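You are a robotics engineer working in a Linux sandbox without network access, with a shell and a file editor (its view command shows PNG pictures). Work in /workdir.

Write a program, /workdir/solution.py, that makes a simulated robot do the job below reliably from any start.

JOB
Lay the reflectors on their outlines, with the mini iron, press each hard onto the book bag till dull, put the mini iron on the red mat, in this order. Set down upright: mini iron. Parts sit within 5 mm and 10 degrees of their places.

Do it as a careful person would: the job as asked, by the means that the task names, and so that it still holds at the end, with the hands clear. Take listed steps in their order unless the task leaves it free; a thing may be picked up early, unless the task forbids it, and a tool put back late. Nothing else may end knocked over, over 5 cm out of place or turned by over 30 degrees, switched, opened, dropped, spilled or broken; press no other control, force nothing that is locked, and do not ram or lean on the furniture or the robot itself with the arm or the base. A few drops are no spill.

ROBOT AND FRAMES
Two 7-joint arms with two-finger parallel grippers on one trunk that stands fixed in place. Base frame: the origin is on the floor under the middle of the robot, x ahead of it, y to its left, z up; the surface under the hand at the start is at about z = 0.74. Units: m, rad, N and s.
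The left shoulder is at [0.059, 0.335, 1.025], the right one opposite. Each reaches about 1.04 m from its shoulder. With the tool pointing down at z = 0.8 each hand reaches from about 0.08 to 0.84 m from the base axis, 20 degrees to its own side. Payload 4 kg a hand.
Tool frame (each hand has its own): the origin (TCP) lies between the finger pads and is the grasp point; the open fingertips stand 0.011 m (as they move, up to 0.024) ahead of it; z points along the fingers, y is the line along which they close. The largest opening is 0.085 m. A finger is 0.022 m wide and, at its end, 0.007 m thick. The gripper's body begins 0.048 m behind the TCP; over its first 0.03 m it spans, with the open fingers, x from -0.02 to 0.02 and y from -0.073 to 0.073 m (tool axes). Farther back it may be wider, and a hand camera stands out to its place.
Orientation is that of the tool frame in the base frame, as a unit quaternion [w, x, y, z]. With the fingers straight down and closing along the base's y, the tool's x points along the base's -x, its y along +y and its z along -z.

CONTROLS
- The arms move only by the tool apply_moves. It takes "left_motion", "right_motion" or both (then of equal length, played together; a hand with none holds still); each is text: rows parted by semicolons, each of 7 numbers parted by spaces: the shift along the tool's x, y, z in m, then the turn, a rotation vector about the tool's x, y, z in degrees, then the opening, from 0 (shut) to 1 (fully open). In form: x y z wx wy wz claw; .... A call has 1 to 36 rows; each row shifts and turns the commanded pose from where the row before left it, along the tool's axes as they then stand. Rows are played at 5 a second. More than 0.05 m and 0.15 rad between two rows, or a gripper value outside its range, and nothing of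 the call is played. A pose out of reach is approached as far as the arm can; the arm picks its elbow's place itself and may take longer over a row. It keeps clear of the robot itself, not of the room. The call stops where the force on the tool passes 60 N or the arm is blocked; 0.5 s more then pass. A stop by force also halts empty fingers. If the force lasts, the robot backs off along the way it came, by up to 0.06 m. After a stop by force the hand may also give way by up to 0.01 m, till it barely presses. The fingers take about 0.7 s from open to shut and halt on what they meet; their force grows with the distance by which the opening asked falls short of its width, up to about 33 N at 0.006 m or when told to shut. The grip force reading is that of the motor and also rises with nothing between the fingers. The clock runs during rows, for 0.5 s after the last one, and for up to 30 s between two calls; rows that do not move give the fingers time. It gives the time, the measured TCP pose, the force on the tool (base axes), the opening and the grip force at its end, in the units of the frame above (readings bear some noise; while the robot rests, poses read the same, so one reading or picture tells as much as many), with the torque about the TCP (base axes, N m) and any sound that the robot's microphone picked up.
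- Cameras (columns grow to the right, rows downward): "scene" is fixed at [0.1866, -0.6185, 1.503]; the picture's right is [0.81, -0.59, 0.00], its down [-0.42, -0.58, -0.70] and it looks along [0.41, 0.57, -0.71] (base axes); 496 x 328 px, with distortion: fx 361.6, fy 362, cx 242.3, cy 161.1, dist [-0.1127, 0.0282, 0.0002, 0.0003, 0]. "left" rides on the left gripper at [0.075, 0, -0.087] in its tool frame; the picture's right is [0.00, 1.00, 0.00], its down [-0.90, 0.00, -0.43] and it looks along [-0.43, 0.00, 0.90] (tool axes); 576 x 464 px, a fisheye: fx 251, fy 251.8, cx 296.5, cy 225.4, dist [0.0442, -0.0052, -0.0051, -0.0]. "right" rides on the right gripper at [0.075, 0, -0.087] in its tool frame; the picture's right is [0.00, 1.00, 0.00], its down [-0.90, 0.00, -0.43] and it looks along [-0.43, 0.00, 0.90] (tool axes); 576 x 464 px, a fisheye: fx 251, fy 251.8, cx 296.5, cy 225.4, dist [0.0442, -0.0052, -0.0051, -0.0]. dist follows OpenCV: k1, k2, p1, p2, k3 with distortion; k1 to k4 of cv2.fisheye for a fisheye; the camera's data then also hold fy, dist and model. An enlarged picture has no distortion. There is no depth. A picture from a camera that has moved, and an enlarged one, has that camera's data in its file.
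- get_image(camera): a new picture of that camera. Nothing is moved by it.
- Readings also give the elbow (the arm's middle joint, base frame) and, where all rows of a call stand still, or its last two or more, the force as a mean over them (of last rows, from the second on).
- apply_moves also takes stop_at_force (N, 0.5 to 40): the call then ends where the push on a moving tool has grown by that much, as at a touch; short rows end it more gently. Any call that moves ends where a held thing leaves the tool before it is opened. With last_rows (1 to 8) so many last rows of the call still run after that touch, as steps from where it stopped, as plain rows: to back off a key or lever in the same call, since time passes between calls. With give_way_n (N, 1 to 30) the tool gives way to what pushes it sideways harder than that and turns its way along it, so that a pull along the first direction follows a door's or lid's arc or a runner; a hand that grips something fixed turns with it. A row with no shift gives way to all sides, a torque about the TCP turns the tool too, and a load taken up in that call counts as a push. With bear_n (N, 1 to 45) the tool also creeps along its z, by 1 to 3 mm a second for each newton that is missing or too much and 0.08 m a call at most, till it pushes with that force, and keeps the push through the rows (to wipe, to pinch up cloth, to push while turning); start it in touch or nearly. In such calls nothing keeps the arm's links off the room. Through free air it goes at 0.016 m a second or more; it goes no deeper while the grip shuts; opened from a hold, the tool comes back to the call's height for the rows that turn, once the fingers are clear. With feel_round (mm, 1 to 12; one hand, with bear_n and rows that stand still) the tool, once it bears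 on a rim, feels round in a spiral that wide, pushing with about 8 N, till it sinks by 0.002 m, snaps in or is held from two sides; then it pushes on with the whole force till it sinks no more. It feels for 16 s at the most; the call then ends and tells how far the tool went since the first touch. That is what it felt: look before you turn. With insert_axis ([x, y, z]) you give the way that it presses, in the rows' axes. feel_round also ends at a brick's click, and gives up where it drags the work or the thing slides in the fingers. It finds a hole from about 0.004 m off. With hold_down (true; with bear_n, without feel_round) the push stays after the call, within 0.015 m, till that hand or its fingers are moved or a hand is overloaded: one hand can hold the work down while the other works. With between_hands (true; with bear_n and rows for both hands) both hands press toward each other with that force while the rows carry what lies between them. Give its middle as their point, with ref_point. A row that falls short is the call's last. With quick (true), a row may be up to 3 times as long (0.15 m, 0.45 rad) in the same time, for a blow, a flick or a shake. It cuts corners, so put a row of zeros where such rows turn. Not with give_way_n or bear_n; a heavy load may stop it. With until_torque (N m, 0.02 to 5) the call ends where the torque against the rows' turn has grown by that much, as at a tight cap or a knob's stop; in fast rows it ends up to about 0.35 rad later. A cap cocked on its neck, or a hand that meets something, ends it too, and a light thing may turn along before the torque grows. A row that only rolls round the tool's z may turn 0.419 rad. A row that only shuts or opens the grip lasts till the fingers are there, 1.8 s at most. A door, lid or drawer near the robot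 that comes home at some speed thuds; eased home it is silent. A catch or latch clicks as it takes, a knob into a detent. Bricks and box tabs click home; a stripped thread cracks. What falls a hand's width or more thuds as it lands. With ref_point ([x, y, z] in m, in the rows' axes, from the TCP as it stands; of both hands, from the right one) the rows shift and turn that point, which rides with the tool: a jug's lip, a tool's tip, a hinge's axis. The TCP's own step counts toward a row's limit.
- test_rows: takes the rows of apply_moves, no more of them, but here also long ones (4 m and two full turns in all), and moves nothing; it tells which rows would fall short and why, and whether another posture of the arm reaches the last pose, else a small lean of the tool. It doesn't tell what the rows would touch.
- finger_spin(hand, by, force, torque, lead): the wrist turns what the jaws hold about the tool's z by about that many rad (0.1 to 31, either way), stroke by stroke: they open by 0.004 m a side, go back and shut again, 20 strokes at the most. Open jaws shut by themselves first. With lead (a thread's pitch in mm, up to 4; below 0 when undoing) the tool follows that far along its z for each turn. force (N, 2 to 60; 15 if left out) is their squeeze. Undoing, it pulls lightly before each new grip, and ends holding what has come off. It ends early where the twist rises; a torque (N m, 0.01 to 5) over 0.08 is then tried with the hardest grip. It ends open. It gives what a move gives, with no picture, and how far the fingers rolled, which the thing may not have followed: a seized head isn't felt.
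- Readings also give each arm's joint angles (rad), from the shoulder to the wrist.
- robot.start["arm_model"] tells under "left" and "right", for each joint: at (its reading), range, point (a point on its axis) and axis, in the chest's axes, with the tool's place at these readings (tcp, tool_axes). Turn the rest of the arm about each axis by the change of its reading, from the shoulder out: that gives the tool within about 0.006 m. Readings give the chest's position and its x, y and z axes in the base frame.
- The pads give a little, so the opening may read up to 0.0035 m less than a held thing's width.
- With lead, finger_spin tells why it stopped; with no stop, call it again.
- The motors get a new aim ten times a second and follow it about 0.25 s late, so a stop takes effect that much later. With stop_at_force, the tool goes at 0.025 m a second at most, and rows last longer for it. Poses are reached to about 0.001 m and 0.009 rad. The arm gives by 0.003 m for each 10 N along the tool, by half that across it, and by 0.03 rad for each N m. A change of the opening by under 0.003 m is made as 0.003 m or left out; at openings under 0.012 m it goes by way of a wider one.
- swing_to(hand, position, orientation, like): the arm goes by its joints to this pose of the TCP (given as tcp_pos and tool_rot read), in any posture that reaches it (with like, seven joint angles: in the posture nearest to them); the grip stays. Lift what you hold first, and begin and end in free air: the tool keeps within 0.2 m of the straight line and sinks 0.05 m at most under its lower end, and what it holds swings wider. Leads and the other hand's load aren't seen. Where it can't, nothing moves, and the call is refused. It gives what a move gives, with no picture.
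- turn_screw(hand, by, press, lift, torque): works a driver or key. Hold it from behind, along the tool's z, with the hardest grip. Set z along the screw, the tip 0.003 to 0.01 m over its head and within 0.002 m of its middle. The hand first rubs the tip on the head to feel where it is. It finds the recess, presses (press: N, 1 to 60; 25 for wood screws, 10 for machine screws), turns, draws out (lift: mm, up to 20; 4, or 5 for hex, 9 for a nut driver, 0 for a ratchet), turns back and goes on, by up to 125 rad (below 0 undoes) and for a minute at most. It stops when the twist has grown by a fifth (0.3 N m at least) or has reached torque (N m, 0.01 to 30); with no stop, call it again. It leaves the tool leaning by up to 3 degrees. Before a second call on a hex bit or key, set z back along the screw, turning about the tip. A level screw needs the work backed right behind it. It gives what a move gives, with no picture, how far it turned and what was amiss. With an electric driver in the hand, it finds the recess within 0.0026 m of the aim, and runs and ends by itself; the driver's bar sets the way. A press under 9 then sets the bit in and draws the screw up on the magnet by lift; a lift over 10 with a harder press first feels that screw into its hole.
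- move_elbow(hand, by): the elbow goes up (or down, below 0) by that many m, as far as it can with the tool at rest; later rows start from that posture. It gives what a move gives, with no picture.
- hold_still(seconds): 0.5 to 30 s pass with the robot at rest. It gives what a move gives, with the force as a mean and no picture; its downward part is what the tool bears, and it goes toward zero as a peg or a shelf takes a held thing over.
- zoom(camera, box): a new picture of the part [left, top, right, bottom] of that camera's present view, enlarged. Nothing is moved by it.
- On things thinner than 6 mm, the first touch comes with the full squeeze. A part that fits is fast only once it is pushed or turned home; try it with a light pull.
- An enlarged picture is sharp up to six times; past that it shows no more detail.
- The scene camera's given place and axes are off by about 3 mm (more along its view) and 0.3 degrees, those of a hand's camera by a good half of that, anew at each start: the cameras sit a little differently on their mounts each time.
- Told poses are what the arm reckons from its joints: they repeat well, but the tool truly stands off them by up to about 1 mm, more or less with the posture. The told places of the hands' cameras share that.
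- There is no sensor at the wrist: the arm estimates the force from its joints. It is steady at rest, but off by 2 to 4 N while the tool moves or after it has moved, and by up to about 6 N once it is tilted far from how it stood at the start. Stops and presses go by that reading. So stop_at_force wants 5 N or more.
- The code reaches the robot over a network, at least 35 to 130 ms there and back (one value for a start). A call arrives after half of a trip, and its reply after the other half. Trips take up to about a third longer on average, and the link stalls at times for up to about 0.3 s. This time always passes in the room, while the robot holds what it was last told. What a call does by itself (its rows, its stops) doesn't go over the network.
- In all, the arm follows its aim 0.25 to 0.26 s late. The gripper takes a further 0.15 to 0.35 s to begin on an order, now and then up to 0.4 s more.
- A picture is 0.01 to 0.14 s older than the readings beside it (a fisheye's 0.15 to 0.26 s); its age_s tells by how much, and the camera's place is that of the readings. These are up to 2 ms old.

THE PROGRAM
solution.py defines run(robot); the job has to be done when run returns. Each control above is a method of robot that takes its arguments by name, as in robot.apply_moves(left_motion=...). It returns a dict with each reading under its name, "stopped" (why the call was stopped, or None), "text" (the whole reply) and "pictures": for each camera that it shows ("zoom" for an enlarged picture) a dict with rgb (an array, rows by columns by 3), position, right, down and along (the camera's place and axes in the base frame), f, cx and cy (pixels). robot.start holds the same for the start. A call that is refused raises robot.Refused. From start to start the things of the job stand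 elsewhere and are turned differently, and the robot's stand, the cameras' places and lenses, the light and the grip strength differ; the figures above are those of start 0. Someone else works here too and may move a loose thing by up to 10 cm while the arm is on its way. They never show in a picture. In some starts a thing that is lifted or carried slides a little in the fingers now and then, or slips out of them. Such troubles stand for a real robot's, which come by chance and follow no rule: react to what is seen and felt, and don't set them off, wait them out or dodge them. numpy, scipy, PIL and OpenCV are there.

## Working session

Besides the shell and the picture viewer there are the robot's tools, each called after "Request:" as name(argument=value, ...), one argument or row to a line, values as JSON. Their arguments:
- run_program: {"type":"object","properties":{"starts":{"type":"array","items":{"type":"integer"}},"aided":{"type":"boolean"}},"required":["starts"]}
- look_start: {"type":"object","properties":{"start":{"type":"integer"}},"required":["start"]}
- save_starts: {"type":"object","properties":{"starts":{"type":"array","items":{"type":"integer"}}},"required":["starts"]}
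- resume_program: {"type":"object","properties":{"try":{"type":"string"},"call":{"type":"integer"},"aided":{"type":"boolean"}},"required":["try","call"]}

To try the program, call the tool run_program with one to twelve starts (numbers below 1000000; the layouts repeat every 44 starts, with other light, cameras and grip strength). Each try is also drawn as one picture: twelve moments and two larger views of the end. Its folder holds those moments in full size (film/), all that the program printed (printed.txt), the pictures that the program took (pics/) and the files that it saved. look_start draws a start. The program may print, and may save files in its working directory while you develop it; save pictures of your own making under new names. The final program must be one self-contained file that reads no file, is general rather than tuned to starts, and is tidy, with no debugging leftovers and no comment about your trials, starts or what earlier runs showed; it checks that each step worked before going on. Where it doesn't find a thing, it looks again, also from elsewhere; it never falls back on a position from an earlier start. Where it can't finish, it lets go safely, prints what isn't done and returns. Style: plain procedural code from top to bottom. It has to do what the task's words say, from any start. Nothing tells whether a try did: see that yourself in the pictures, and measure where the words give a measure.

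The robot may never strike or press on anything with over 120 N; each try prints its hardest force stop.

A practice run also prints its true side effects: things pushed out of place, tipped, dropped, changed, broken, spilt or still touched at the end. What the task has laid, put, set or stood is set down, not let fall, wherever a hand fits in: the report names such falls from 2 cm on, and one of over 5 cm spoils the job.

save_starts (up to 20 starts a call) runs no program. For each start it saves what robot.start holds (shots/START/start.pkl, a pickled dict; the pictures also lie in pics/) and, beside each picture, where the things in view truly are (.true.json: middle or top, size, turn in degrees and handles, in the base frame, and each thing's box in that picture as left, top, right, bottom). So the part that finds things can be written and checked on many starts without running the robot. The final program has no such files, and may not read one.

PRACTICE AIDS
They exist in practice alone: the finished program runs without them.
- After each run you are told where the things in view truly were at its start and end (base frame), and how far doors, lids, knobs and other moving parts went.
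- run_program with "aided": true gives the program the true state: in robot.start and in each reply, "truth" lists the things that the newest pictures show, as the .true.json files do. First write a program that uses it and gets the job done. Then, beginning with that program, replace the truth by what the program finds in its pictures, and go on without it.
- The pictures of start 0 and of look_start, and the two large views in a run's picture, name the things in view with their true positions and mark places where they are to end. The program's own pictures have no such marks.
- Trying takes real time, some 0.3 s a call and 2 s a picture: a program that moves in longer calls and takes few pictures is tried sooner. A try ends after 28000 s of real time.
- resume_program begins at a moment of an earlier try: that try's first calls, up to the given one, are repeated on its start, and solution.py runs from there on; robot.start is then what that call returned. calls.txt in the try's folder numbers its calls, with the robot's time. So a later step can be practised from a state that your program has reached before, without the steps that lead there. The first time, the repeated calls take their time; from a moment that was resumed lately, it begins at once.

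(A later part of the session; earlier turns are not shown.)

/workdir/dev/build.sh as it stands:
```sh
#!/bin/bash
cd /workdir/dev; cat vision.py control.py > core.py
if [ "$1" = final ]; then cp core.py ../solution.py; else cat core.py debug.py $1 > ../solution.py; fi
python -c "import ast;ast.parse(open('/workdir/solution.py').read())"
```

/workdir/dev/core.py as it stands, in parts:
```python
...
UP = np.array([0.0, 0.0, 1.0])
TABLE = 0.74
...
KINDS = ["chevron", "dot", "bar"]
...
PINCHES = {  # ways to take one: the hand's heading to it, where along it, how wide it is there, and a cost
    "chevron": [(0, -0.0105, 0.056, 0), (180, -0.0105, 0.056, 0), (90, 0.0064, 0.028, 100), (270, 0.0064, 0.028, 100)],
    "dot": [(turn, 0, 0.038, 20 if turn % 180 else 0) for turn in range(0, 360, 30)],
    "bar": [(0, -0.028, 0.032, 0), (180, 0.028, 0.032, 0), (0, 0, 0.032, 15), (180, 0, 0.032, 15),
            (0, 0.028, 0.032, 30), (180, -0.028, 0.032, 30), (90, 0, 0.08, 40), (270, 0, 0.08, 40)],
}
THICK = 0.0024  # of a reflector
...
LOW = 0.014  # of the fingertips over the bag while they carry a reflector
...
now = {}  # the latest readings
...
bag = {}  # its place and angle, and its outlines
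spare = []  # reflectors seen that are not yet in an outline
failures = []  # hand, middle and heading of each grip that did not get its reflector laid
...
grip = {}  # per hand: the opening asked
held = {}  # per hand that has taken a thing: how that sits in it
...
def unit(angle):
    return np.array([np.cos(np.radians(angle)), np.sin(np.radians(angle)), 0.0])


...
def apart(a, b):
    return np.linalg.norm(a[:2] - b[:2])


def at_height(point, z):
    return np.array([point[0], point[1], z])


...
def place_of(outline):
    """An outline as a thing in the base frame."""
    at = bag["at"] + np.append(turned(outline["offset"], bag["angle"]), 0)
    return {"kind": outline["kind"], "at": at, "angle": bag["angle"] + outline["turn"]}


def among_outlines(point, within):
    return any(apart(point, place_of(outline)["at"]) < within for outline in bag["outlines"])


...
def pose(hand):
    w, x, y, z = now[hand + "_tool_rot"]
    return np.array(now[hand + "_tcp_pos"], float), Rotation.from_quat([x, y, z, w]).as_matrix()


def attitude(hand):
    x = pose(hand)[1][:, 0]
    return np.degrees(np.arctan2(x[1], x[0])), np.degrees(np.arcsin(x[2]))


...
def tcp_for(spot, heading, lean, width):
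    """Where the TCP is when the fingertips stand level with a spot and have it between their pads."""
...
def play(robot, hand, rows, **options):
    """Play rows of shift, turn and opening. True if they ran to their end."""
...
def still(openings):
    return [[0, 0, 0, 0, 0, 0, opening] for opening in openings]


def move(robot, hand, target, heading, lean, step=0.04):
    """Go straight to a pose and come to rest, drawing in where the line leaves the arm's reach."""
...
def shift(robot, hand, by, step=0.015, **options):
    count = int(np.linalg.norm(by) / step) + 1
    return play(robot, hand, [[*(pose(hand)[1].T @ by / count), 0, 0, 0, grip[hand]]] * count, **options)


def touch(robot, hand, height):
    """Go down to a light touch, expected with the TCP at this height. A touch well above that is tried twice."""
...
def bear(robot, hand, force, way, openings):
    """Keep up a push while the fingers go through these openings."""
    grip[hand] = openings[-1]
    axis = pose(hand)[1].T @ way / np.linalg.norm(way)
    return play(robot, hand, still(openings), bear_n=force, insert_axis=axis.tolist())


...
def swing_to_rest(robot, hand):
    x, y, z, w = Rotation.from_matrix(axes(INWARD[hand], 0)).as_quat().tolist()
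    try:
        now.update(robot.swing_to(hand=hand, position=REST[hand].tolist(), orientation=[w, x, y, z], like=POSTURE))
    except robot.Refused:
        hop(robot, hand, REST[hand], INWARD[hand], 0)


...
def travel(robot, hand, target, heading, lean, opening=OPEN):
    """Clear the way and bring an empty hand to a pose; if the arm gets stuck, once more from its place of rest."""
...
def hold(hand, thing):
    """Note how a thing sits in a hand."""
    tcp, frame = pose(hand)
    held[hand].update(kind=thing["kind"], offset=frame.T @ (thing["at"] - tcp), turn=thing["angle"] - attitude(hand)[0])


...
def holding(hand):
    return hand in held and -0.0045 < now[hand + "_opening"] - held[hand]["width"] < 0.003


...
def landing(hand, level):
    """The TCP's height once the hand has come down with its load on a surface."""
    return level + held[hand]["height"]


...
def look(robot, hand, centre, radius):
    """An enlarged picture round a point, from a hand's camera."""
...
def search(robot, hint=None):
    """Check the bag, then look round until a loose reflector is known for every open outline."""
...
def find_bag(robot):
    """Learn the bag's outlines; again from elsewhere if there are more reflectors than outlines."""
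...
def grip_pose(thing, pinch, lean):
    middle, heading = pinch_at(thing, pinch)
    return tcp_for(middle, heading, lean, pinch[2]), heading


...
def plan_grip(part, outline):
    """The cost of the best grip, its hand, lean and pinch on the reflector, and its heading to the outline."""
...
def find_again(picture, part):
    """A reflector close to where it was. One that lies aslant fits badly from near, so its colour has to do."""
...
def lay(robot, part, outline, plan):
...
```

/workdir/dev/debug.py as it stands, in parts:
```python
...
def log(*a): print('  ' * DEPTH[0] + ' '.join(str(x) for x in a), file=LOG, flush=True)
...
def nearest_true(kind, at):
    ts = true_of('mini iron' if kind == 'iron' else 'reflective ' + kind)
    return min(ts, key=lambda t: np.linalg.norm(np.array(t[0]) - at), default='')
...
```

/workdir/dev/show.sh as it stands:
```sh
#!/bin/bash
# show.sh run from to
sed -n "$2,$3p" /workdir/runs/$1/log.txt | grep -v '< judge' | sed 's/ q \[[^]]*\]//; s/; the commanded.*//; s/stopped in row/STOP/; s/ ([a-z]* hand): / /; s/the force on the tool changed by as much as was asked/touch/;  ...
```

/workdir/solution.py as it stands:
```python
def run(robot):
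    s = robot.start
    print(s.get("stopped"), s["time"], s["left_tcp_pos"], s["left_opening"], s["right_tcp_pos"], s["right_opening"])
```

```bash
cd /workdir/dev; cat > exp1.py <<'E'

# ---- experiment: take reflectors up from the bag and set them down again, in several ways
MODE = {'P': (8, -7), 'S': 'touch'}
PS = [(8, -7), (15, -7), (8, -4), (15, -4)]; SS = ['touch', 'air', 'slow']
def pick_up(robot, hand, part, lean, pinch):
    width = pinch[2]
    tcp, heading = grip_pose(part, pinch, lean)
    if not travel(robot, hand, tcp + 0.03 * UP - 0.01 * unit(heading), heading, lean, width + 0.014):
        return False
    found = find_again(look(robot, hand, part["at"], 0.06), part)
    if found is None:
        return False
    tcp, heading = grip_pose(found, pinch, lean)
    if not (move(robot, hand, tcp + 0.012 * UP, heading, lean) and touch(robot, hand, tcp[2])):
        return False
    force, last = MODE['P']
    openings = width + np.array([14, 14, 10, 10, 6, 6, 2, 2, -2 if last < -4 else last, last, last]) / 1000
    stops = []
    for first in (0, 8, 9):
        ok = bear(robot, hand, force, -UP, openings[first:]); stops.append(now['stopped'])
        if ok: break
    MODE['z'] = pose(hand)[0][2]; MODE['f'] = force
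    held[hand] = {"lean": lean, "width": width, "height": tcp[2] - found["at"][2]}
    hold(hand, found)
    rise = landing(hand, bag["at"][2]) + LOW + 0.004 - pose(hand)[0][2]
    r = holding(hand) and shift(robot, hand, rise * UP, 0.005) and holding(hand)
    hard = [s.split('limit at ')[1][:5] for s in stops if s and 'limit at' in s]
    if MODE.get('on'): log('EXP pick', part['kind'], width, force, last, r, hard, f"z {MODE['z']:.4f}")
    return r
def let_go(robot, hand, level=TABLE):
    was = holding(hand); s = None
    if not was: set_down = False
    elif MODE['S'] == 'touch' or not MODE.get('on'):
        set_down = touch(robot, hand, landing(hand, level))
    elif MODE['S'] == 'slow':
        move(robot, hand, at_height(pose(hand)[0], MODE['z'] + 0.006), *attitude(hand))
        set_down = not shift(robot, hand, -0.015 * UP, 0.001, stop_at_force=6)
    else:
        set_down = move(robot, hand, at_height(pose(hand)[0], MODE['z'] + 0.002 + 0.0003 * MODE['f']), *attitude(hand), 0.005)
    s = now['stopped']; set_down = set_down and holding(hand)
    if was and MODE.get('on'): log('EXP down', held[hand]['kind'], MODE['S'], MODE['P'][0], MODE['P'][1], set_down, [s.split('limit at ')[1][:5]] if s and 'limit at' in s else [], f"dz {pose(hand)[0][2] - MODE['z']:.4f}")
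    thing = held.pop(hand)
    grip[hand] = thing["width"] + 0.012
    play(robot, hand, still([thing["width"] + 0.003] * 3 + [grip[hand]] * 2))
    shift(robot, hand, 0.03 * UP)
    return set_down
def do_job(robot):
    for hand in ("right", "left"): swing_to_rest(robot, hand)
    find_bag(robot)
    PINCHES['chevron'] = PINCHES['chevron'][:2]
    rng = np.random.default_rng(int(robot.start['pictures']['scene']['rgb'].sum()))
    for kind in KINDS:
        o = max((o for o in bag['outlines'] if o['kind'] == kind), key=lambda o: place_of(o)['at'][1])
        for i in range(17):
            o['state'] = 'open'
            near = [p for p in spare if p['kind'] == kind]
            if not near: search(robot); near = [p for p in spare if p['kind'] == kind]
            if not near: break
            part = min(near, key=lambda p: apart(p['at'], place_of(o)['at']))
            MODE.update(on=among_outlines(part['at'], 0.05), P=PS[rng.integers(len(PS))], S=SS[rng.integers(len(SS))])
            failures.clear()
            cost, *plan = plan_grip(part, o)
            if not plan: break
            lay(robot, part, o, plan)
            if o['state'] == 'laid':
                t = nearest_true(kind, place_of(o)['at'])
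                if MODE['on']: log('EXP laid', kind, MODE['S'], f"{1000 * o.get('miss', 0):.1f}")
                if i < 16 and not any(apart(p['at'], place_of(o)['at']) < 0.02 for p in spare):
                    pl = place_of(o); spare.append(dict(pl, at=pl['at'] + THICK * UP, clutter=np.zeros((0, 2))))
    return []
E
./build.sh exp1.py; cat > ev5.py <<'E'
import glob,sys,collections,re
P=collections.defaultdict(lambda:[0,0,[]]); D=collections.defaultdict(lambda:[0,0,[]]); M=collections.defaultdict(list)
for f in sorted(sum([glob.glob(f'/workdir/runs/{p}_start*/log.txt') for p in sys.argv[1:]],[])):
    for l in open(f):
        w=l.split()
        if w[:2]==['EXP','pick']:
            for k in ((w[2],w[4],w[5]),('all',w[4],w[5])): P[k][0]+=w[6]=='True'; P[k][1]+=1; P[k][2]+=re.findall(r"'(\d+)",l)
        if w[:2]==['EXP','down']:
            for k in ((w[2],w[3]),('all',w[3]),('byP',w[3],w[4],w[5])): D[k][0]+=w[6]=='True'; D[k][1]+=1; D[k][2]+=re.findall(r"'(\d+)",l)
        if w[:2]==['EXP','laid']: M[w[3]].append(float(w[4]))
for T in (P,D):
    for k in sorted(T): print(k,T[k])
    print()
for k in M: print(k,len(M[k]),sum(M[k])/len(M[k]),max(M[k]))
E
```

```text
(no output)
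```

Request:
run_program(
  starts=[206,72,80,84,86,203,204,208],
  aided=true,
)

```text
start 206: the program ran to its end; ended at 1365 s after 857 calls; force stops 0; side effects: none; picture: runs/033_start206/film.png
truly, at the start (base frame, m): book bag middle [0.654, -0.03, 0.756], turned -90.0 degrees; reflective chevron middle [0.657, 0.333, 0.757], turned -90.0 degrees; reflective chevron middle [0.657, 0.265, 0.757], turned -90.0 degrees; reflective chevron middle [0.657, 0.197, 0.757], turned -90.0 degrees; reflective dot middle [0.572, 0.31, 0.757], turned -90.0 degrees; reflective dot middle [0.572, 0.22, 0.757], turned -90.0 degrees; reflective bar middle [0.747, 0.333, 0.757], turned -90.0 degrees; reflective bar middle [0.747, 0.265, 0.757], turned -90.0 degrees; reflective bar middle [0.747, 0.197, 0.757], turned -90.0 degrees; mini iron middle [0.641, -0.32, 0.792], turned 0.0 degrees; red mat top [0.637, -0.32, 0.754], turned 0.0 degrees; mini iron slider middle [0.681, -0.32, 0.792], slid to 0.011 (shut 0.0, open 0.011); red mat middle [0.637, -0.32, 0.751], turned 0.0 degrees
truly, at the end (base frame, m): book bag middle [0.655, -0.03, 0.756], turned -90.0 degrees; reflective chevron middle [0.658, 0.333, 0.757], turned -90.0 degrees; reflective chevron middle [0.658, 0.265, 0.757], turned -90.0 degrees; reflective chevron middle [0.668, 0.024, 0.766], turned -90.0 degrees; reflective dot middle [0.573, 0.31, 0.757], turned -90.0 degrees; reflective dot middle [0.668, 0.084, 0.766], turned -143.0 degrees; reflective bar middle [0.748, 0.333, 0.757], turned -90.0 degrees; reflective bar middle [0.748, 0.265, 0.757], turned -90.0 degrees; reflective bar middle [0.589, 0.065, 0.766], turned 0.0 degrees; mini iron middle [0.642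, -0.32, 0.792], turned 0.0 degrees; red mat top [0.638, -0.32, 0.754], turned 0.0 degrees; red mat middle [0.638, -0.32, 0.751], turned 0.0 degrees; mini iron slider middle [0.682, -0.32, 0.792], slid to 0.011 (shut 0.0, open 0.011)
truly, parts that move: mini iron slider slides from 0 (shut) to 11 (open) mm: 11 at the start, 11 to 11 on the way, 11 at the end
All reflectors are pressed on, and the iron is on its mat.

start 72: the program ran to its end; ended at 1404 s after 866 calls; force stops 1, the hardest at 60 N; side effects: none; picture: runs/033_start72/film.png
truly, at the start (base frame, m): book bag middle [0.654, -0.03, 0.756], turned -90.0 degrees; reflective chevron middle [0.657, 0.333, 0.757], turned -90.0 degrees; reflective chevron middle [0.657, 0.265, 0.757], turned -90.0 degrees; reflective chevron middle [0.657, 0.197, 0.757], turned -90.0 degrees; reflective dot middle [0.572, 0.31, 0.757], turned -90.0 degrees; reflective dot middle [0.572, 0.22, 0.757], turned -90.0 degrees; reflective bar middle [0.747, 0.333, 0.757], turned -90.0 degrees; reflective bar middle [0.747, 0.265, 0.757], turned -90.0 degrees; reflective bar middle [0.747, 0.197, 0.757], turned -90.0 degrees; mini iron middle [0.641, -0.32, 0.792], turned 0.0 degrees; red mat top [0.637, -0.32, 0.754], turned 0.0 degrees; mini iron slider middle [0.681, -0.32, 0.792], slid to 0.011 (shut 0.0, open 0.011); reflector board middle [0.657, -0.03, 0.748], turned -90.0 degrees; red mat middle [0.637, -0.32, 0.751], turned 0.0 degrees
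truly, at the end (base frame, m): book bag middle [0.656, -0.031, 0.756], turned -90.0 degrees; reflective chevron middle [0.658, 0.333, 0.757], turned -90.0 degrees; reflective chevron middle [0.658, 0.265, 0.757], turned -90.0 degrees; reflective chevron middle [0.668, 0.024, 0.766], turned -90.0 degrees; reflective dot middle [0.573, 0.31, 0.757], turned -90.0 degrees; reflective dot middle [0.67, 0.084, 0.766], turned 118.0 degrees; reflective bar middle [0.748, 0.333, 0.757], turned -90.0 degrees; reflective bar middle [0.748, 0.265, 0.757], turned -90.0 degrees; reflective bar middle [0.591, 0.064, 0.766], turned 0.0 degrees; mini iron middle [0.642, -0.32, 0.792], turned 0.0 degrees; red mat top [0.638, -0.32, 0.754], turned 0.0 degrees; red mat middle [0.638, -0.32, 0.751], turned 0.0 degrees; mini iron slider middle [0.682, -0.32, 0.792], slid to 0.011 (shut 0.0, open 0.011)
truly, parts that move: mini iron slider slides from 0 (shut) to 11 (open) mm: 11 at the start, 11 to 11 on the way, 11 at the end
All reflectors are pressed on, and the iron is on its mat.

start 80: the program ran to its end; ended at 1405 s after 879 calls; force stops 1, the hardest at 60 N; side effects: none; picture: runs/033_start80/film.png
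truly, at the start (base frame, m): book bag middle [0.604, -0.03, 0.756], turned -90.0 degrees; reflective chevron middle [0.607, 0.333, 0.757], turned -90.0 degrees; reflective chevron middle [0.607, 0.265, 0.757], turned -90.0 degrees; reflective chevron middle [0.607, 0.197, 0.757], turned -90.0 degrees; reflective dot middle [0.522, 0.31, 0.757], turned -90.0 degrees; reflective dot middle [0.522, 0.22, 0.757], turned -90.0 degrees; reflective bar middle [0.697, 0.333, 0.757], turned -90.0 degrees; reflective bar middle [0.697, 0.265, 0.757], turned -90.0 degrees; reflective bar middle [0.697, 0.197, 0.757], turned -90.0 degrees; mini iron middle [0.591, -0.32, 0.792], turned 0.0 degrees; red mat top [0.587, -0.32, 0.754], turned 0.0 degrees; mini iron slider middle [0.631, -0.32, 0.792], slid to 0.011 (shut 0.0, open 0.011); red mat middle [0.587, -0.32, 0.751], turned 0.0 degrees; reflector board middle [0.607, -0.03, 0.748], turned -90.0 degrees
truly, at the end (base frame, m): book bag middle [0.606, -0.031, 0.756], turned -90.0 degrees; reflective chevron middle [0.608, 0.333, 0.757], turned -90.0 degrees; reflective chevron middle [0.608, 0.265, 0.757], turned -90.0 degrees; reflective chevron middle [0.622, 0.023, 0.766], turned -92.0 degrees; reflective dot middle [0.523, 0.31, 0.757], turned -90.0 degrees; reflective dot middle [0.619, 0.084, 0.766], turned 158.0 degrees; reflective bar middle [0.698, 0.333, 0.757], turned -90.0 degrees; reflective bar middle [0.698, 0.265, 0.757], turned -90.0 degrees; reflective bar middle [0.543, 0.063, 0.766], turned -3.0 degrees; mini iron middle [0.592, -0.32, 0.792], turned 0.0 degrees; red mat top [0.588, -0.32, 0.754], turned 0.0 degrees; mini iron slider middle [0.632, -0.32, 0.792], slid to 0.011 (shut 0.0, open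 0.011); red mat middle [0.588, -0.32, 0.751], turned 0.0 degrees
truly, parts that move: mini iron slider slides from 0 (shut) to 11 (open) mm: 11 at the start, 11 to 11 on the way, 11 at the end
All reflectors are pressed on, and the iron is on its mat.

start 84: the program ran to its end; ended at 1358 s after 862 calls; force stops 1, the hardest at 60 N; side effects: none; picture: runs/033_start84/film.png
truly, at the start (base frame, m): book bag middle [0.604, -0.03, 0.756], turned -90.0 degrees; reflective chevron middle [0.607, 0.333, 0.757], turned -90.0 degrees; reflective chevron middle [0.607, 0.265, 0.757], turned -90.0 degrees; reflective chevron middle [0.607, 0.197, 0.757], turned -90.0 degrees; reflective dot middle [0.522, 0.31, 0.757], turned -90.0 degrees; reflective dot middle [0.522, 0.22, 0.757], turned -90.0 degrees; reflective bar middle [0.697, 0.333, 0.757], turned -90.0 degrees; reflective bar middle [0.697, 0.265, 0.757], turned -90.0 degrees; reflective bar middle [0.697, 0.197, 0.757], turned -90.0 degrees; mini iron middle [0.591, -0.32, 0.792], turned 0.0 degrees; red mat top [0.587, -0.32, 0.754], turned 0.0 degrees; mini iron slider middle [0.631, -0.32, 0.792], slid to 0.011 (shut 0.0, open 0.011); red mat middle [0.587, -0.32, 0.751], turned 0.0 degrees; reflector board middle [0.607, -0.03, 0.748], turned -90.0 degrees
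truly, at the end (base frame, m): book bag middle [0.605, -0.03, 0.756], turned -90.0 degrees; reflective chevron middle [0.608, 0.333, 0.757], turned -90.0 degrees; reflective chevron middle [0.608, 0.265, 0.757], turned -90.0 degrees; reflective chevron middle [0.618, 0.024, 0.766], turned -90.0 degrees; reflective dot middle [0.523, 0.31, 0.757], turned -90.0 degrees; reflective dot middle [0.618, 0.085, 0.766], turned 157.0 degrees; reflective bar middle [0.698, 0.333, 0.757], turned -90.0 degrees; reflective bar middle [0.698, 0.265, 0.757], turned -90.0 degrees; reflective bar middle [0.538, 0.065, 0.766], turned 0.0 degrees; mini iron middle [0.591, -0.32, 0.792], turned 0.0 degrees; red mat top [0.588, -0.32, 0.754], turned 0.0 degrees; mini iron slider middle [0.632, -0.32, 0.792], slid to 0.011 (shut 0.0, open 0.011); red mat middle [0.588, -0.32, 0.751], turned 0.0 degrees
truly, parts that move: mini iron slider slides from 0 (shut) to 11 (open) mm: 11 at the start, 11 to 11 on the way, 11 at the end
All reflectors are pressed on, and the iron is on its mat.

start 86: the program ran to its end; ended at 1444 s after 848 calls; force stops 1, the hardest at 60 N; side effects: none; picture: runs/033_start86/film.png
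truly, at the start (base frame, m): book bag middle [0.604, -0.03, 0.756], turned -90.0 degrees; reflective chevron middle [0.607, 0.333, 0.757], turned -90.0 degrees; reflective chevron middle [0.607, 0.265, 0.757], turned -90.0 degrees; reflective chevron middle [0.607, 0.197, 0.757], turned -90.0 degrees; reflective dot middle [0.522, 0.31, 0.757], turned -90.0 degrees; reflective dot middle [0.522, 0.22, 0.757], turned -90.0 degrees; reflective bar middle [0.697, 0.333, 0.757], turned -90.0 degrees; reflective bar middle [0.697, 0.265, 0.757], turned -90.0 degrees; reflective bar middle [0.697, 0.197, 0.757], turned -90.0 degrees; mini iron middle [0.591, -0.32, 0.792], turned 0.0 degrees; red mat top [0.587, -0.32, 0.754], turned 0.0 degrees; mini iron slider middle [0.631, -0.32, 0.792], slid to 0.011 (shut 0.0, open 0.011); reflector board middle [0.607, -0.03, 0.748], turned -90.0 degrees; red mat middle [0.587, -0.32, 0.751], turned 0.0 degrees; reflector leaflet middle [0.874, -0.03, 0.873], turned -90.0 degrees
truly, at the end (base frame, m): book bag middle [0.605, -0.03, 0.756], turned -90.0 degrees; reflective chevron middle [0.608, 0.333, 0.757], turned -90.0 degrees; reflective chevron middle [0.608, 0.265, 0.757], turned -90.0 degrees; reflective chevron middle [0.618, 0.024, 0.766], turned -90.0 degrees; reflective dot middle [0.523, 0.31, 0.757], turned -90.0 degrees; reflective dot middle [0.618, 0.084, 0.766], turned 158.0 degrees; reflective bar middle [0.698, 0.333, 0.757], turned -90.0 degrees; reflective bar middle [0.698, 0.265, 0.757], turned -90.0 degrees; reflective bar middle [0.537, 0.065, 0.766], turned 0.0 degrees; mini iron middle [0.591, -0.32, 0.792], turned 0.0 degrees; red mat top [0.588, -0.32, 0.754], turned 0.0 degrees; mini iron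 slider middle [0.632, -0.32, 0.792], slid to 0.011 (shut 0.0, open 0.011); red mat middle [0.588, -0.32, 0.751], turned 0.0 degrees
truly, parts that move: mini iron slider slides from 0 (shut) to 11 (open) mm: 11 at the start, 11 to 11 on the way, 11 at the end
All reflectors are pressed on, and the iron is on its mat.

start 203: the program ran to its end; ended at 1325 s after 847 calls; force stops 0; side effects: none; picture: runs/033_start203/film.png
truly, at the start (base frame, m): book bag middle [0.604, 0.02, 0.756], turned -90.0 degrees; reflective chevron middle [0.607, 0.383, 0.757], turned -90.0 degrees; reflective chevron middle [0.607, 0.315, 0.757], turned -90.0 degrees; reflective chevron middle [0.607, 0.247, 0.757], turned -90.0 degrees; reflective dot middle [0.522, 0.36, 0.757], turned -90.0 degrees; reflective dot middle [0.522, 0.27, 0.757], turned -90.0 degrees; reflective bar middle [0.697, 0.383, 0.757], turned -90.0 degrees; reflective bar middle [0.697, 0.315, 0.757], turned -90.0 degrees; reflective bar middle [0.697, 0.247, 0.757], turned -90.0 degrees; mini iron middle [0.591, -0.27, 0.792], turned 0.0 degrees; red mat top [0.587, -0.27, 0.754], turned 0.0 degrees; mini iron slider middle [0.631, -0.27, 0.792], slid to 0.011 (shut 0.0, open 0.011); red mat middle [0.587, -0.27, 0.751], turned 0.0 degrees; reflector board middle [0.607, 0.02, 0.748], turned -90.0 degrees; reflector leaflet middle [0.874, 0.02, 0.873], turned -90.0 degrees
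truly, at the end (base frame, m): book bag middle [0.605, 0.02, 0.756], turned -90.0 degrees; reflective chevron middle [0.608, 0.383, 0.757], turned -90.0 degrees; reflective chevron middle [0.608, 0.315, 0.757], turned -90.0 degrees; reflective chevron middle [0.619, 0.074, 0.766], turned -89.0 degrees; reflective dot middle [0.523, 0.36, 0.757], turned -90.0 degrees; reflective dot middle [0.619, 0.135, 0.766], turned 168.0 degrees; reflective bar middle [0.698, 0.383, 0.757], turned -90.0 degrees; reflective bar middle [0.698, 0.315, 0.757], turned -90.0 degrees; reflective bar middle [0.525, 0.133, 0.766], turned 8.0 degrees; mini iron middle [0.591, -0.27, 0.792], turned 0.0 degrees; red mat top [0.588, -0.27, 0.754], turned 0.0 degrees; mini iron slider middle [0.632, -0.27, 0.792], slid to 0.011 (shut 0.0, open 0.011); red mat middle [0.588, -0.27, 0.751], turned 0.0 degrees
truly, parts that move: mini iron slider slides from 0 (shut) to 11 (open) mm: 11 at the start, 11 to 11 on the way, 11 at the end
All reflectors are pressed on, and the iron is on its mat.

start 204: the program ran to its end; ended at 1397 s after 856 calls; force stops 2, the hardest at 60 N; side effects: none; picture: runs/033_start204/film.png
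truly, at the start (base frame, m): book bag middle [0.654, -0.03, 0.756], turned -90.0 degrees; reflective chevron middle [0.657, 0.333, 0.757], turned -90.0 degrees; reflective chevron middle [0.657, 0.265, 0.757], turned -90.0 degrees; reflective chevron middle [0.657, 0.197, 0.757], turned -90.0 degrees; reflective dot middle [0.572, 0.31, 0.757], turned -90.0 degrees; reflective dot middle [0.572, 0.22, 0.757], turned -90.0 degrees; reflective bar middle [0.747, 0.333, 0.757], turned -90.0 degrees; reflective bar middle [0.747, 0.265, 0.757], turned -90.0 degrees; reflective bar middle [0.747, 0.197, 0.757], turned -90.0 degrees; mini iron middle [0.641, -0.32, 0.792], turned 0.0 degrees; red mat top [0.637, -0.32, 0.754], turned 0.0 degrees; mini iron slider middle [0.681, -0.32, 0.792], slid to 0.011 (shut 0.0, open 0.011); red mat middle [0.637, -0.32, 0.751], turned 0.0 degrees; reflector board middle [0.657, -0.03, 0.748], turned -90.0 degrees
truly, at the end (base frame, m): book bag middle [0.655, -0.03, 0.756], turned -90.0 degrees; reflective chevron middle [0.658, 0.333, 0.757], turned -90.0 degrees; reflective chevron middle [0.658, 0.265, 0.757], turned -90.0 degrees; reflective chevron middle [0.669, 0.024, 0.766], turned -91.0 degrees; reflective dot middle [0.573, 0.31, 0.757], turned -90.0 degrees; reflective dot middle [0.667, 0.085, 0.766], turned 142.0 degrees; reflective bar middle [0.748, 0.333, 0.757], turned -90.0 degrees; reflective bar middle [0.748, 0.265, 0.757], turned -90.0 degrees; reflective bar middle [0.591, 0.065, 0.766], turned 0.0 degrees; mini iron middle [0.642, -0.32, 0.792], turned 0.0 degrees; red mat top [0.638, -0.32, 0.754], turned 0.0 degrees; red mat middle [0.638, -0.32, 0.751], turned 0.0 degrees; mini iron slider middle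 [0.682, -0.32, 0.792], slid to 0.011 (shut 0.0, open 0.011)
truly, parts that move: mini iron slider slides from 0 (shut) to 11 (open) mm: 11 at the start, 11 to 11 on the way, 11 at the end
All reflectors are pressed on, and the iron is on its mat.

start 208: the program ran to its end; ended at 1357 s after 864 calls; force stops 0; side effects: none; picture: runs/033_start208/film.png
truly, at the start (base frame, m): book bag middle [0.604, -0.03, 0.756], turned -90.0 degrees; reflective chevron middle [0.607, 0.333, 0.757], turned -90.0 degrees; reflective chevron middle [0.607, 0.265, 0.757], turned -90.0 degrees; reflective chevron middle [0.607, 0.197, 0.757], turned -90.0 degrees; reflective dot middle [0.522, 0.31, 0.757], turned -90.0 degrees; reflective dot middle [0.522, 0.22, 0.757], turned -90.0 degrees; reflective bar middle [0.697, 0.333, 0.757], turned -90.0 degrees; reflective bar middle [0.697, 0.265, 0.757], turned -90.0 degrees; reflective bar middle [0.697, 0.197, 0.757], turned -90.0 degrees; mini iron middle [0.591, -0.32, 0.792], turned 0.0 degrees; red mat top [0.587, -0.32, 0.754], turned 0.0 degrees; mini iron slider middle [0.631, -0.32, 0.792], slid to 0.011 (shut 0.0, open 0.011); red mat middle [0.587, -0.32, 0.751], turned 0.0 degrees; reflector board middle [0.607, -0.03, 0.748], turned -90.0 degrees
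truly, at the end (base frame, m): book bag middle [0.605, -0.03, 0.756], turned -90.0 degrees; reflective chevron middle [0.608, 0.333, 0.757], turned -90.0 degrees; reflective chevron middle [0.608, 0.265, 0.757], turned -90.0 degrees; reflective chevron middle [0.618, 0.024, 0.766], turned -90.0 degrees; reflective dot middle [0.523, 0.31, 0.757], turned -90.0 degrees; reflective dot middle [0.618, 0.085, 0.766], turned -143.0 degrees; reflective bar middle [0.698, 0.333, 0.757], turned -90.0 degrees; reflective bar middle [0.698, 0.265, 0.757], turned -90.0 degrees; reflective bar middle [0.538, 0.065, 0.766], turned -1.0 degrees; mini iron middle [0.591, -0.32, 0.792], turned 0.0 degrees; red mat top [0.588, -0.32, 0.754], turned 0.0 degrees; mini iron slider middle [0.632, -0.32, 0.792], slid to 0.011 (shut 0.0, open 0.011); red mat middle [0.588, -0.32, 0.751], turned 0.0 degrees
truly, parts that move: mini iron slider slides from 0 (shut) to 11 (open) mm: 11 at the start, 11 to 11 on the way, 11 at the end
All reflectors are pressed on, and the iron is on its mat.
```

```bash
cd /workdir/dev; cp solution_026.py ../solution.py; python ev5.py 033; grep -h "EXP down" ../runs/033*/log.txt | grep False | head -30; grep -h "EXP pick" ../runs/033*/log.txt | grep "\['" 
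```

```text
('all', '15', '-4') [93, 102, ['60']]
('all', '15', '-7') [77, 87, []]
('all', '8', '-4') [71, 80, []]
('all', '8', '-7') [103, 115, []]
('bar', '15', '-4') [19, 26, []]
('bar', '15', '-7') [26, 29, []]
('bar', '8', '-4') [24, 32, []]
('bar', '8', '-7') [36, 41, []]
('chevron', '15', '-4') [32, 33, ['60']]
('chevron', '15', '-7') [28, 34, []]
('chevron', '8', '-4') [27, 28, []]
('chevron', '8', '-7') [27, 33, []]
('dot', '15', '-4') [42, 43, []]
('dot', '15', '-7') [23, 24, []]
('dot', '8', '-4') [20, 20, []]
('dot', '8', '-7') [40, 41, []]

('all', 'air') [102, 104, []]
('all', 'slow') [92, 100, ['60', '60']]
('all', 'touch') [88, 107, ['60']]
('bar', 'air') [27, 28, []]
('bar', 'slow') [27, 32, ['60', '60']]
('bar', 'touch') [23, 33, ['60']]
('byP', 'air', '15', '-4') [32, 33, []]
('byP', 'air', '15', '-7') [27, 27, []]
('byP', 'air', '8', '-4') [12, 12, []]
('byP', 'air', '8', '-7') [31, 32, []]
('byP', 'slow', '15', '-4') [27, 28, []]
('byP', 'slow', '15', '-7') [10, 12, ['60', '60']]
('byP', 'slow', '8', '-4') [22, 25, []]
('byP', 'slow', '8', '-7') [33, 35, []]
('byP', 'touch', '15', '-4') [23, 24, []]
('byP', 'touch', '15', '-7') [21, 31, ['60']]
('byP', 'touch', '8', '-4') [21, 25, []]
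('byP', 'touch', '8', '-7') [23, 27, []]
('chevron', 'air') [33, 33, []]
('chevron', 'slow') [29, 31, []]
('chevron', 'touch') [34, 42, []]
('dot', 'air') [42, 43, []]
('dot', 'slow') [36, 37, []]
('dot', 'touch') [31, 32, []]

touch 107 0.8252336448598131 2.9
air 108 0.775 3.3
slow 100 0.757 3.1
  EXP down chevron touch 15 -7 False [] dz 0.0037
  EXP down dot air 15 -4 False [] dz 0.0077
  EXP down dot slow 8 -7 False [] dz 0.0029
  EXP down bar air 8 -7 False [] dz 0.0125
  EXP down chevron touch 15 -7 False [] dz 0.0039
  EXP down chevron touch 15 -7 False [] dz 0.0039
  EXP down bar touch 8 -4 False [] dz 0.0004
  EXP down chevron touch 8 -7 False [] dz 0.0046
  EXP down bar touch 8 -7 False [] dz 0.0026
  EXP down bar touch 8 -7 False [] dz 0.0029
  EXP down bar touch 8 -4 False [] dz 0.0025
  EXP down chevron slow 8 -7 False [] dz 0.0035
  EXP down chevron touch 15 -7 False [] dz 0.0035
  EXP down bar slow 8 -4 False [] dz 0.0030
  EXP down bar touch 8 -4 False [] dz 0.0028
  EXP down chevron touch 15 -7 False [] dz 0.0035
  EXP down dot touch 15 -4 False [] dz 0.0031
  EXP down bar slow 15 -4 False [] dz 0.0024
  EXP down chevron slow 8 -4 False [] dz 0.0015
  EXP down bar touch 15 -7 False [] dz 0.0025
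  EXP down bar touch 15 -7 False ['60 N '] dz 0.0032
  EXP down bar touch 8 -4 False [] dz 0.0024
  EXP down chevron touch 15 -7 False [] dz 0.0030
  EXP down chevron touch 15 -7 False [] dz 0.0034
  EXP down bar slow 8 -4 False [] dz 0.0026
  EXP down bar slow 15 -7 False ['60 N '] dz 0.0029
  EXP down bar touch 15 -7 False [] dz 0.0031
  EXP down bar slow 15 -7 False ['60 N '] dz 0.0029
  EXP down bar touch 8 -7 False [] dz 0.0027
  EXP pick chevron 0.056 15 -4 False ['60 N '] z 0.7863
```

```bash
cd /workdir/runs; for f in $(grep -l "passed its limit" 033*/log.txt); do r=${f%/log.txt}; for n in $(grep -n "passed its limit" $f | cut -d: -f1); do echo "== $r:$n"; ../dev/show.sh $r $((n-3)) $((n+2)) 150; done; done; cat > ../dev/ev6.py <<'E'
import glob,sys,collections,re
P=collections.defaultdict(lambda:collections.Counter())
for f in sorted(sum([glob.glob(f'/workdir/runs/{p}_start*/log.txt') for p in sys.argv[1:]],[])):
    L=open(f).read().split('\n')
    for i,l in enumerate(L):
        w=l.split()
        if w[:2]==['EXP','pick']:
            res='pickfail'
            if w[6]=='True':
                res='lost in carry'
                for m in L[i+1:i+12]:
                    if '> let_go' in m: break
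                    if 'check_hold' in m:
                        z=float(re.findall(r'\(\[([^]]*)\]',m)[-1].split(',')[2]); res='ok' if z>0.772 else 'false hold'
            else:
                prev=[m for m in L[i-4:i] if m.strip().startswith('#')]
                res='lost in lift' if 'bear_n' not in prev[-1] else 'pop'
            P[(w[2],w[4],w[5])][res]+=1; P[('all',w[4],w[5])][res]+=1
for k in sorted(P): print(k,dict(P[k]))
E
python ../dev/ev6.py 033
```

```text
== 033_start204:313
 < find_again <chevron [0.6661 0.0264 0.7685] 270.1 m1.00> <chevron [0.6662 0.0272 0.7685] 270.0 m0.00>([0.667, 0.025, 0.766], -90.0, 0)
 # 165 t=271.6 left [0.6661, 0.036, 0.8009] o 0.0703 F [-1.6, -0.6, 0.2] 
 # 166 t=273.8 left [0.6667, 0.0358, 0.7812] o 0.0703 F [-1.8, -1.2, 3.1] {'stop_at_force': 6} STOP 8 touch
 # 167 t=277.4 left [0.6679, 0.0341, 0.7879] o 0.0532 F [-0.8, -1.0, -0.4] {'bear_n': 15} STOP 11 the force on the tool passed its limit at 60 N (the 
 # 168 t=279.1 left [0.6694, 0.0333, 0.7863] o 0.0524 F [-2.7, 2.3, 14.3] {'bear_n': 15} 
 # 169 t=280.5 left [0.6681, 0.0338, 0.7928] o 0.0507 F [-0.7, -0.8, -0.9] 
== 033_start204:1375
 # 759 t=1239.6 left [0.5881, 0.0941, 0.7865] o 0.0465 F [-0.5, -0.8, 3.5] {'stop_at_force': 6} STOP 7 touch
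 # 760 t=1241.7 left [0.5879, 0.0936, 0.7877] o 0.0372 F [-1.5, 0.0, 1.8] {'bear_n': 15} STOP 6 the held thing left the tool
 # 761 t=1243.5 left [0.5888, 0.0928, 0.7884] o 0.0319 F [-5.1, 0.1, 15.8] {'bear_n': 15} 
 # 762 t=1244.9 left [0.5884, 0.0951, 0.7915] o 0.0255 F [-0.7, -0.8, 1.1] STOP 4 the force on the tool passed its limit at 60 N (the readings are fro
 EXP pick bar 0.032 15 -7 False [] z 0.7884
 # 763 t=1247.2 left [0.5886, 0.0941, 0.7912] o 0.0445 F [-0.9, -0.7, 1.2] 
== 033_start72:381
 # 211 t=335.9 left [0.6671, 0.0322, 0.7911] o 0.056 F [-1.6, -2.6, -0.8] 
 # 212 t=338.9 left [0.6676, 0.0325, 0.7852] o 0.056 F [-1.2, -2.4, 1.2] {'stop_at_force': 6} STOP 12 touch
 EXP down chevron slow 15 -7 True [] dz 0.0001
 # 213 t=339.7 left [0.6682, 0.0322, 0.7871] o 0.0545 F [-1.8, -2.1, 3.1] STOP 1 the force on the tool passed its limit at 60 N (the readings are from
 # 214 t=340.9 left [0.6682, 0.0323, 0.8165] o 0.0684 F [-2.3, -0.4, -0.5] 
 # 215 t=342.3 left [0.6677, 0.0778, 0.8796] o 0.0853 F [-0.9, -0.1, -1.7] 
== 033_start80:1303
 < follow_bag True <bag [ 0.5886 -0.0297 0.7681] 89.8 oooolooo>[([0.605, -0.031, 0.756], -90.0, 0)]
 # 739 t=1175.1 left [0.5394, 0.0923, 0.8068] o 0.032 F [1.1, 1.8, 1.2] 
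 < bring True 
 # 740 t=1177.0 left [0.5402, 0.0926, 0.7917] o 0.0152 F [0.9, -0.3, 4.7] {'stop_at_force': 6} STOP 7 the force on the tool passed its limit at 60 N (
 EXP down bar touch 15 -7 False ['60 N '] dz 0.0032
 # 741 t=1179.9 left [0.5397, 0.0927, 0.7912] o 0.044 F [0.7, 0.1, 0.0] 
== 033_start84:1422
 # 775 t=1214.5 left [0.5382, 0.0929, 0.8074] o 0.032 F [0.1, 0.2, -0.7] 
 < bring True 
 # 776 t=1215.7 left [0.5385, 0.0929, 0.7944] o 0.032 F [0.5, -1.3, 0.8] 
 # 777 t=1217.7 left [0.539, 0.0924, 0.7911] o 0.0248 F [-0.3, -1.7, 2.7] {'stop_at_force': 6} STOP 8 the force on the tool passed its limit at 60 N (
 EXP down bar slow 15 -7 False ['60 N '] dz 0.0029
 # 778 t=1220.1 left [0.5391, 0.0928, 0.7896] o 0.0439 F [-0.4, -1.6, 1.2] 
== 033_start86:1461
 # 793 t=1338.8 left [0.5379, 0.0912, 0.8038] o 0.032 F [1.6, 1.1, 0.0] 
 < bring True 
 # 794 t=1340.1 left [0.5381, 0.0915, 0.7937] o 0.032 F [0.9, -0.4, 0.8] 
 # 795 t=1342.4 left [0.5386, 0.0908, 0.7909] o 0.0248 F [-0.2, 0.4, 2.9] {'stop_at_force': 6} STOP 9 the force on the tool passed its limit at 60 N (
 EXP down bar slow 15 -7 False ['60 N '] dz 0.0029
 # 796 t=1344.9 left [0.5388, 0.0907, 0.7897] o 0.0437 F [1.5, 0.0, 0.6] 
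('all', '15', '-4') {'ok': 81, 'lost in carry': 10, 'false hold': 2, 'lost in lift': 8, 'pop': 1}
('all', '15', '-7') {'ok': 73, 'lost in lift': 8, 'lost in carry': 4, 'pop': 2}
('all', '8', '-4') {'ok': 66, 'lost in carry': 4, 'false hold': 1, 'lost in lift': 9}
('all', '8', '-7') {'ok': 95, 'lost in carry': 8, 'lost in lift': 8, 'pop': 4}
('bar', '15', '-4') {'lost in lift': 6, 'ok': 15, 'lost in carry': 4, 'pop': 1}
('bar', '15', '-7') {'ok': 25, 'lost in lift': 3, 'lost in carry': 1}
('bar', '8', '-4') {'ok': 22, 'false hold': 1, 'lost in lift': 8, 'lost in carry': 1}
('bar', '8', '-7') {'ok': 32, 'lost in carry': 4, 'lost in lift': 3, 'pop': 2}
('chevron', '15', '-4') {'ok': 30, 'lost in lift': 1, 'lost in carry': 2}
('chevron', '15', '-7') {'ok': 28, 'lost in lift': 4, 'pop': 2}
('chevron', '8', '-4') {'ok': 26, 'lost in lift': 1, 'lost in carry': 1}
('chevron', '8', '-7') {'ok': 26, 'lost in lift': 4, 'lost in carry': 1, 'pop': 2}
('dot', '15', '-4') {'lost in carry': 4, 'ok': 36, 'false hold': 2, 'lost in lift': 1}
('dot', '15', '-7') {'ok': 20, 'lost in carry': 3, 'lost in lift': 1}
('dot', '8', '-4') {'lost in carry': 2, 'ok': 18}
('dot', '8', '-7') {'ok': 37, 'lost in carry': 3, 'lost in lift': 1}
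```

```bash
cd /workdir/dev; cat > ev7.py <<'E'
import glob,sys,re,numpy as np
import core
A=[]
for f in sorted(sum([glob.glob(f'/workdir/runs/{p}_start*/log.txt') for p in sys.argv[1:]],[])):
    L=open(f).read().split('\n'); out=[]; cur=None
    for i,l in enumerate(L):
        m=re.search(r'> pick_up \[, (\w+), <(\w+) \[([^]]*)\].*>, (-?\d+), \[(.*)\]\]',l)
        if m: cur=[m.group(1),m.group(2),int(m.group(4)),float(m.group(5).split(', ')[2]),None]
        m=re.search(r'< find_again <.*\(\[([^]]*)\], [-\d.]+, (\d+)\)',l)
        if m and cur: cur[4]=float(m.group(1).split(',')[2])
        if '< bring True' in l and cur and 'let_go' in L[i+1]:
            j=i+2
            if "'stop_at_force'" not in L[j]: continue
            if "'stop_at_force'" in L[j+1]: j+=1
            m=re.search(r'\[([^]]*)\] o ([\d.]+)',L[j]); z=float(m.group(1).split(',')[2]); o=float(m.group(2))
            if abs(o-cur[3])>0.004: continue
            h=core.tcp_for(np.zeros(3),0,cur[2],cur[3])[2]
            out.append((z-h,cur))
    if len(out)>3:
        print(f.split('/')[3], f'{out[0][0]:.4f}', ' '.join(f"{c[0][0]}{c[1][0]}{c[2]}{'*' if c[4] and not 0.754<c[4]<0.76 else ''}:{1000*(z-out[0][0]):.1f}" for z,c in out[1:]))
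        A+=[1000*(z-out[0][0]) for z,c in out[1:]]
print(np.percentile(A,[0,2,10,50,90,98,100]))
E
python ev7.py 022 023 024 025 027 | cut -c1-190
```

```text
022_start57 0.7655 lc0:0.0 lc0:0.0 ld5:0.2 ld0:-0.0 lb0:-0.2 lb0:-0.1 lb0:0.0
022_start63 0.7649 lc0:-0.3 lc0:0.1 ld10:-0.3 ld0:-0.4 lb0:-0.5 lb0:-0.3 lb0:-0.4
022_start67 0.7645 lc0:0.1 lc0:0.1 ld5:0.0 ld0:0.2 lb0:-0.3 lb0:-0.1 lb0:-0.3
022_start68 0.7648 lc0:-0.1 lc0:-0.1 rd0:-1.4 ld0:-0.5 lb0:-0.5 lb0:-0.5 lb0:-0.6
022_start69 0.7643 lc0:0.1 lc0:-0.1 ld10:-0.2 ld0:-0.1 lb0:-0.3 lb0:-0.2 lb0:0.0
022_start70 0.7643 lc20:0.6 lc10:0.5 rd0:-0.3 ld0:0.2 lb15:0.1 lb0:0.2 lb0:-0.0
023_start71 0.7650 rc0*:-0.2 lc0:0.1 lc0:0.1 ld0:-0.2 ld0:-0.3 lb0:-0.2 lb0:-0.5 lb0:-0.4
023_start72 0.7647 rc0*:-0.2 lc10:0.2 lc0:0.2 ld15:-0.2 ld0:-0.0 lb0:-0.4 lb0:0.6
023_start73 0.7648 lc0:-0.1 lc0:0.2 lc0*:0.0 lc0*:0.6 ld5:-0.4 ld0:-0.3 lb0:-0.2 lb0:-0.5 lb0:-0.4
023_start74 0.7645 lc0:0.1 lc0*:0.4 lc0:0.1 ld15:-0.2 ld0:-0.4 lb0:0.5 lb0:-0.3 lb0:-0.2
023_start75 0.7658 lc0:0.1 lc0:-0.3 rd5:-1.0 ld0:2.1 ld0*:-0.2 lb0:-0.4 lb0:-0.7 lb0:-0.9
023_start76 0.7650 lc0:0.0 lc0:-0.1 ld5:-0.5 ld0:-0.4 lb0:-0.4 lb0:-0.3 lb0:0.2
024_start77 0.7651 lc0:-0.4 rd0*:-0.6 rd0*:-0.6 rd0*:-0.5 lb0:-0.1 lb0:0.1 lb0:-0.8
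024_start78 0.7657 lc0:-0.3 lc0:-0.1 rd0*:-1.0 lb0:-0.4 lb0:-0.3 lb0:-0.7
024_start79 0.7653 lc0*:-0.6 lc0:-0.7 ld0*:-0.5 ld5:-0.9 rb0:-1.0 lb0*:-0.2 lb0:-1.0
024_start80 0.7645 lc0:0.2 lc0:0.2 ld5:-0.3 ld0*:0.1 lb0:0.8 lc0*:2.7 lb0:-0.3
024_start81 0.7642 ld0:-0.4 lb0:-0.8 lb0:-0.6 lb0:0.5
024_start82 0.7645 lc0:0.1 lc0:-0.1 ld0*:-0.0 ld5:-0.6 lb0:-0.5 lb0*:0.5 lb0:-0.5
025_start59 0.7656 lc0:-0.4 lc0:-0.5 rd0*:-0.2 ld0:-0.7 lb0:-0.9 lb0:-0.7 lb0:-0.8
025_start77 0.7647 lc0:-0.1 lc0:-0.1 rd0*:-0.0 ld0:-0.3 lb0:-0.4 lb0:-0.3 lb0*:-0.3
025_start80 0.7646 rc0*:-0.1 lc0*:0.1 ld5*:-0.1 ld0*:0.2 lb0*:-0.2 lb0:-0.4 lb0:-0.3
025_start83 0.7647 lc0*:0.0 lc0:-0.2 ld5:-0.4 ld0:-0.5 lb0:-0.5 lb0*:-0.3 lb0:0.3
025_start84 0.7646 lc0*:0.3 ld5:-0.3 ld0:-0.3 ld0*:0.1 lb0:-0.4 lb0:1.0 rc0*:0.0
025_start85 0.7651 lc0*:-0.3 ld5:-0.5 ld0:-0.6 lb0:-0.8 lb0:0.2 lb0:0.2
025_start86 0.7641 ld5:0.1 ld0:-0.0 lb0:0.1 lb0:-0.1 lb0:-0.1 rc20:0.7
025_start87 0.7647 lc0*:-0.2 ld5:-0.4 ld0:-0.4 rb0*:0.3 lb0:-0.2 lb0*:-0.1 rb0*:0.0 rc0*:-0.1
027_start206 0.7651 lc0:-0.2 lc0:-0.2 ld15:-0.3 ld0:-0.3 lb0:-0.6 lb0:-0.7 lb0:-0.7
[-1.42816476 -0.98180277 -0.62500817 -0.2         0.20054771  0.68543596
  2.7       ]
```

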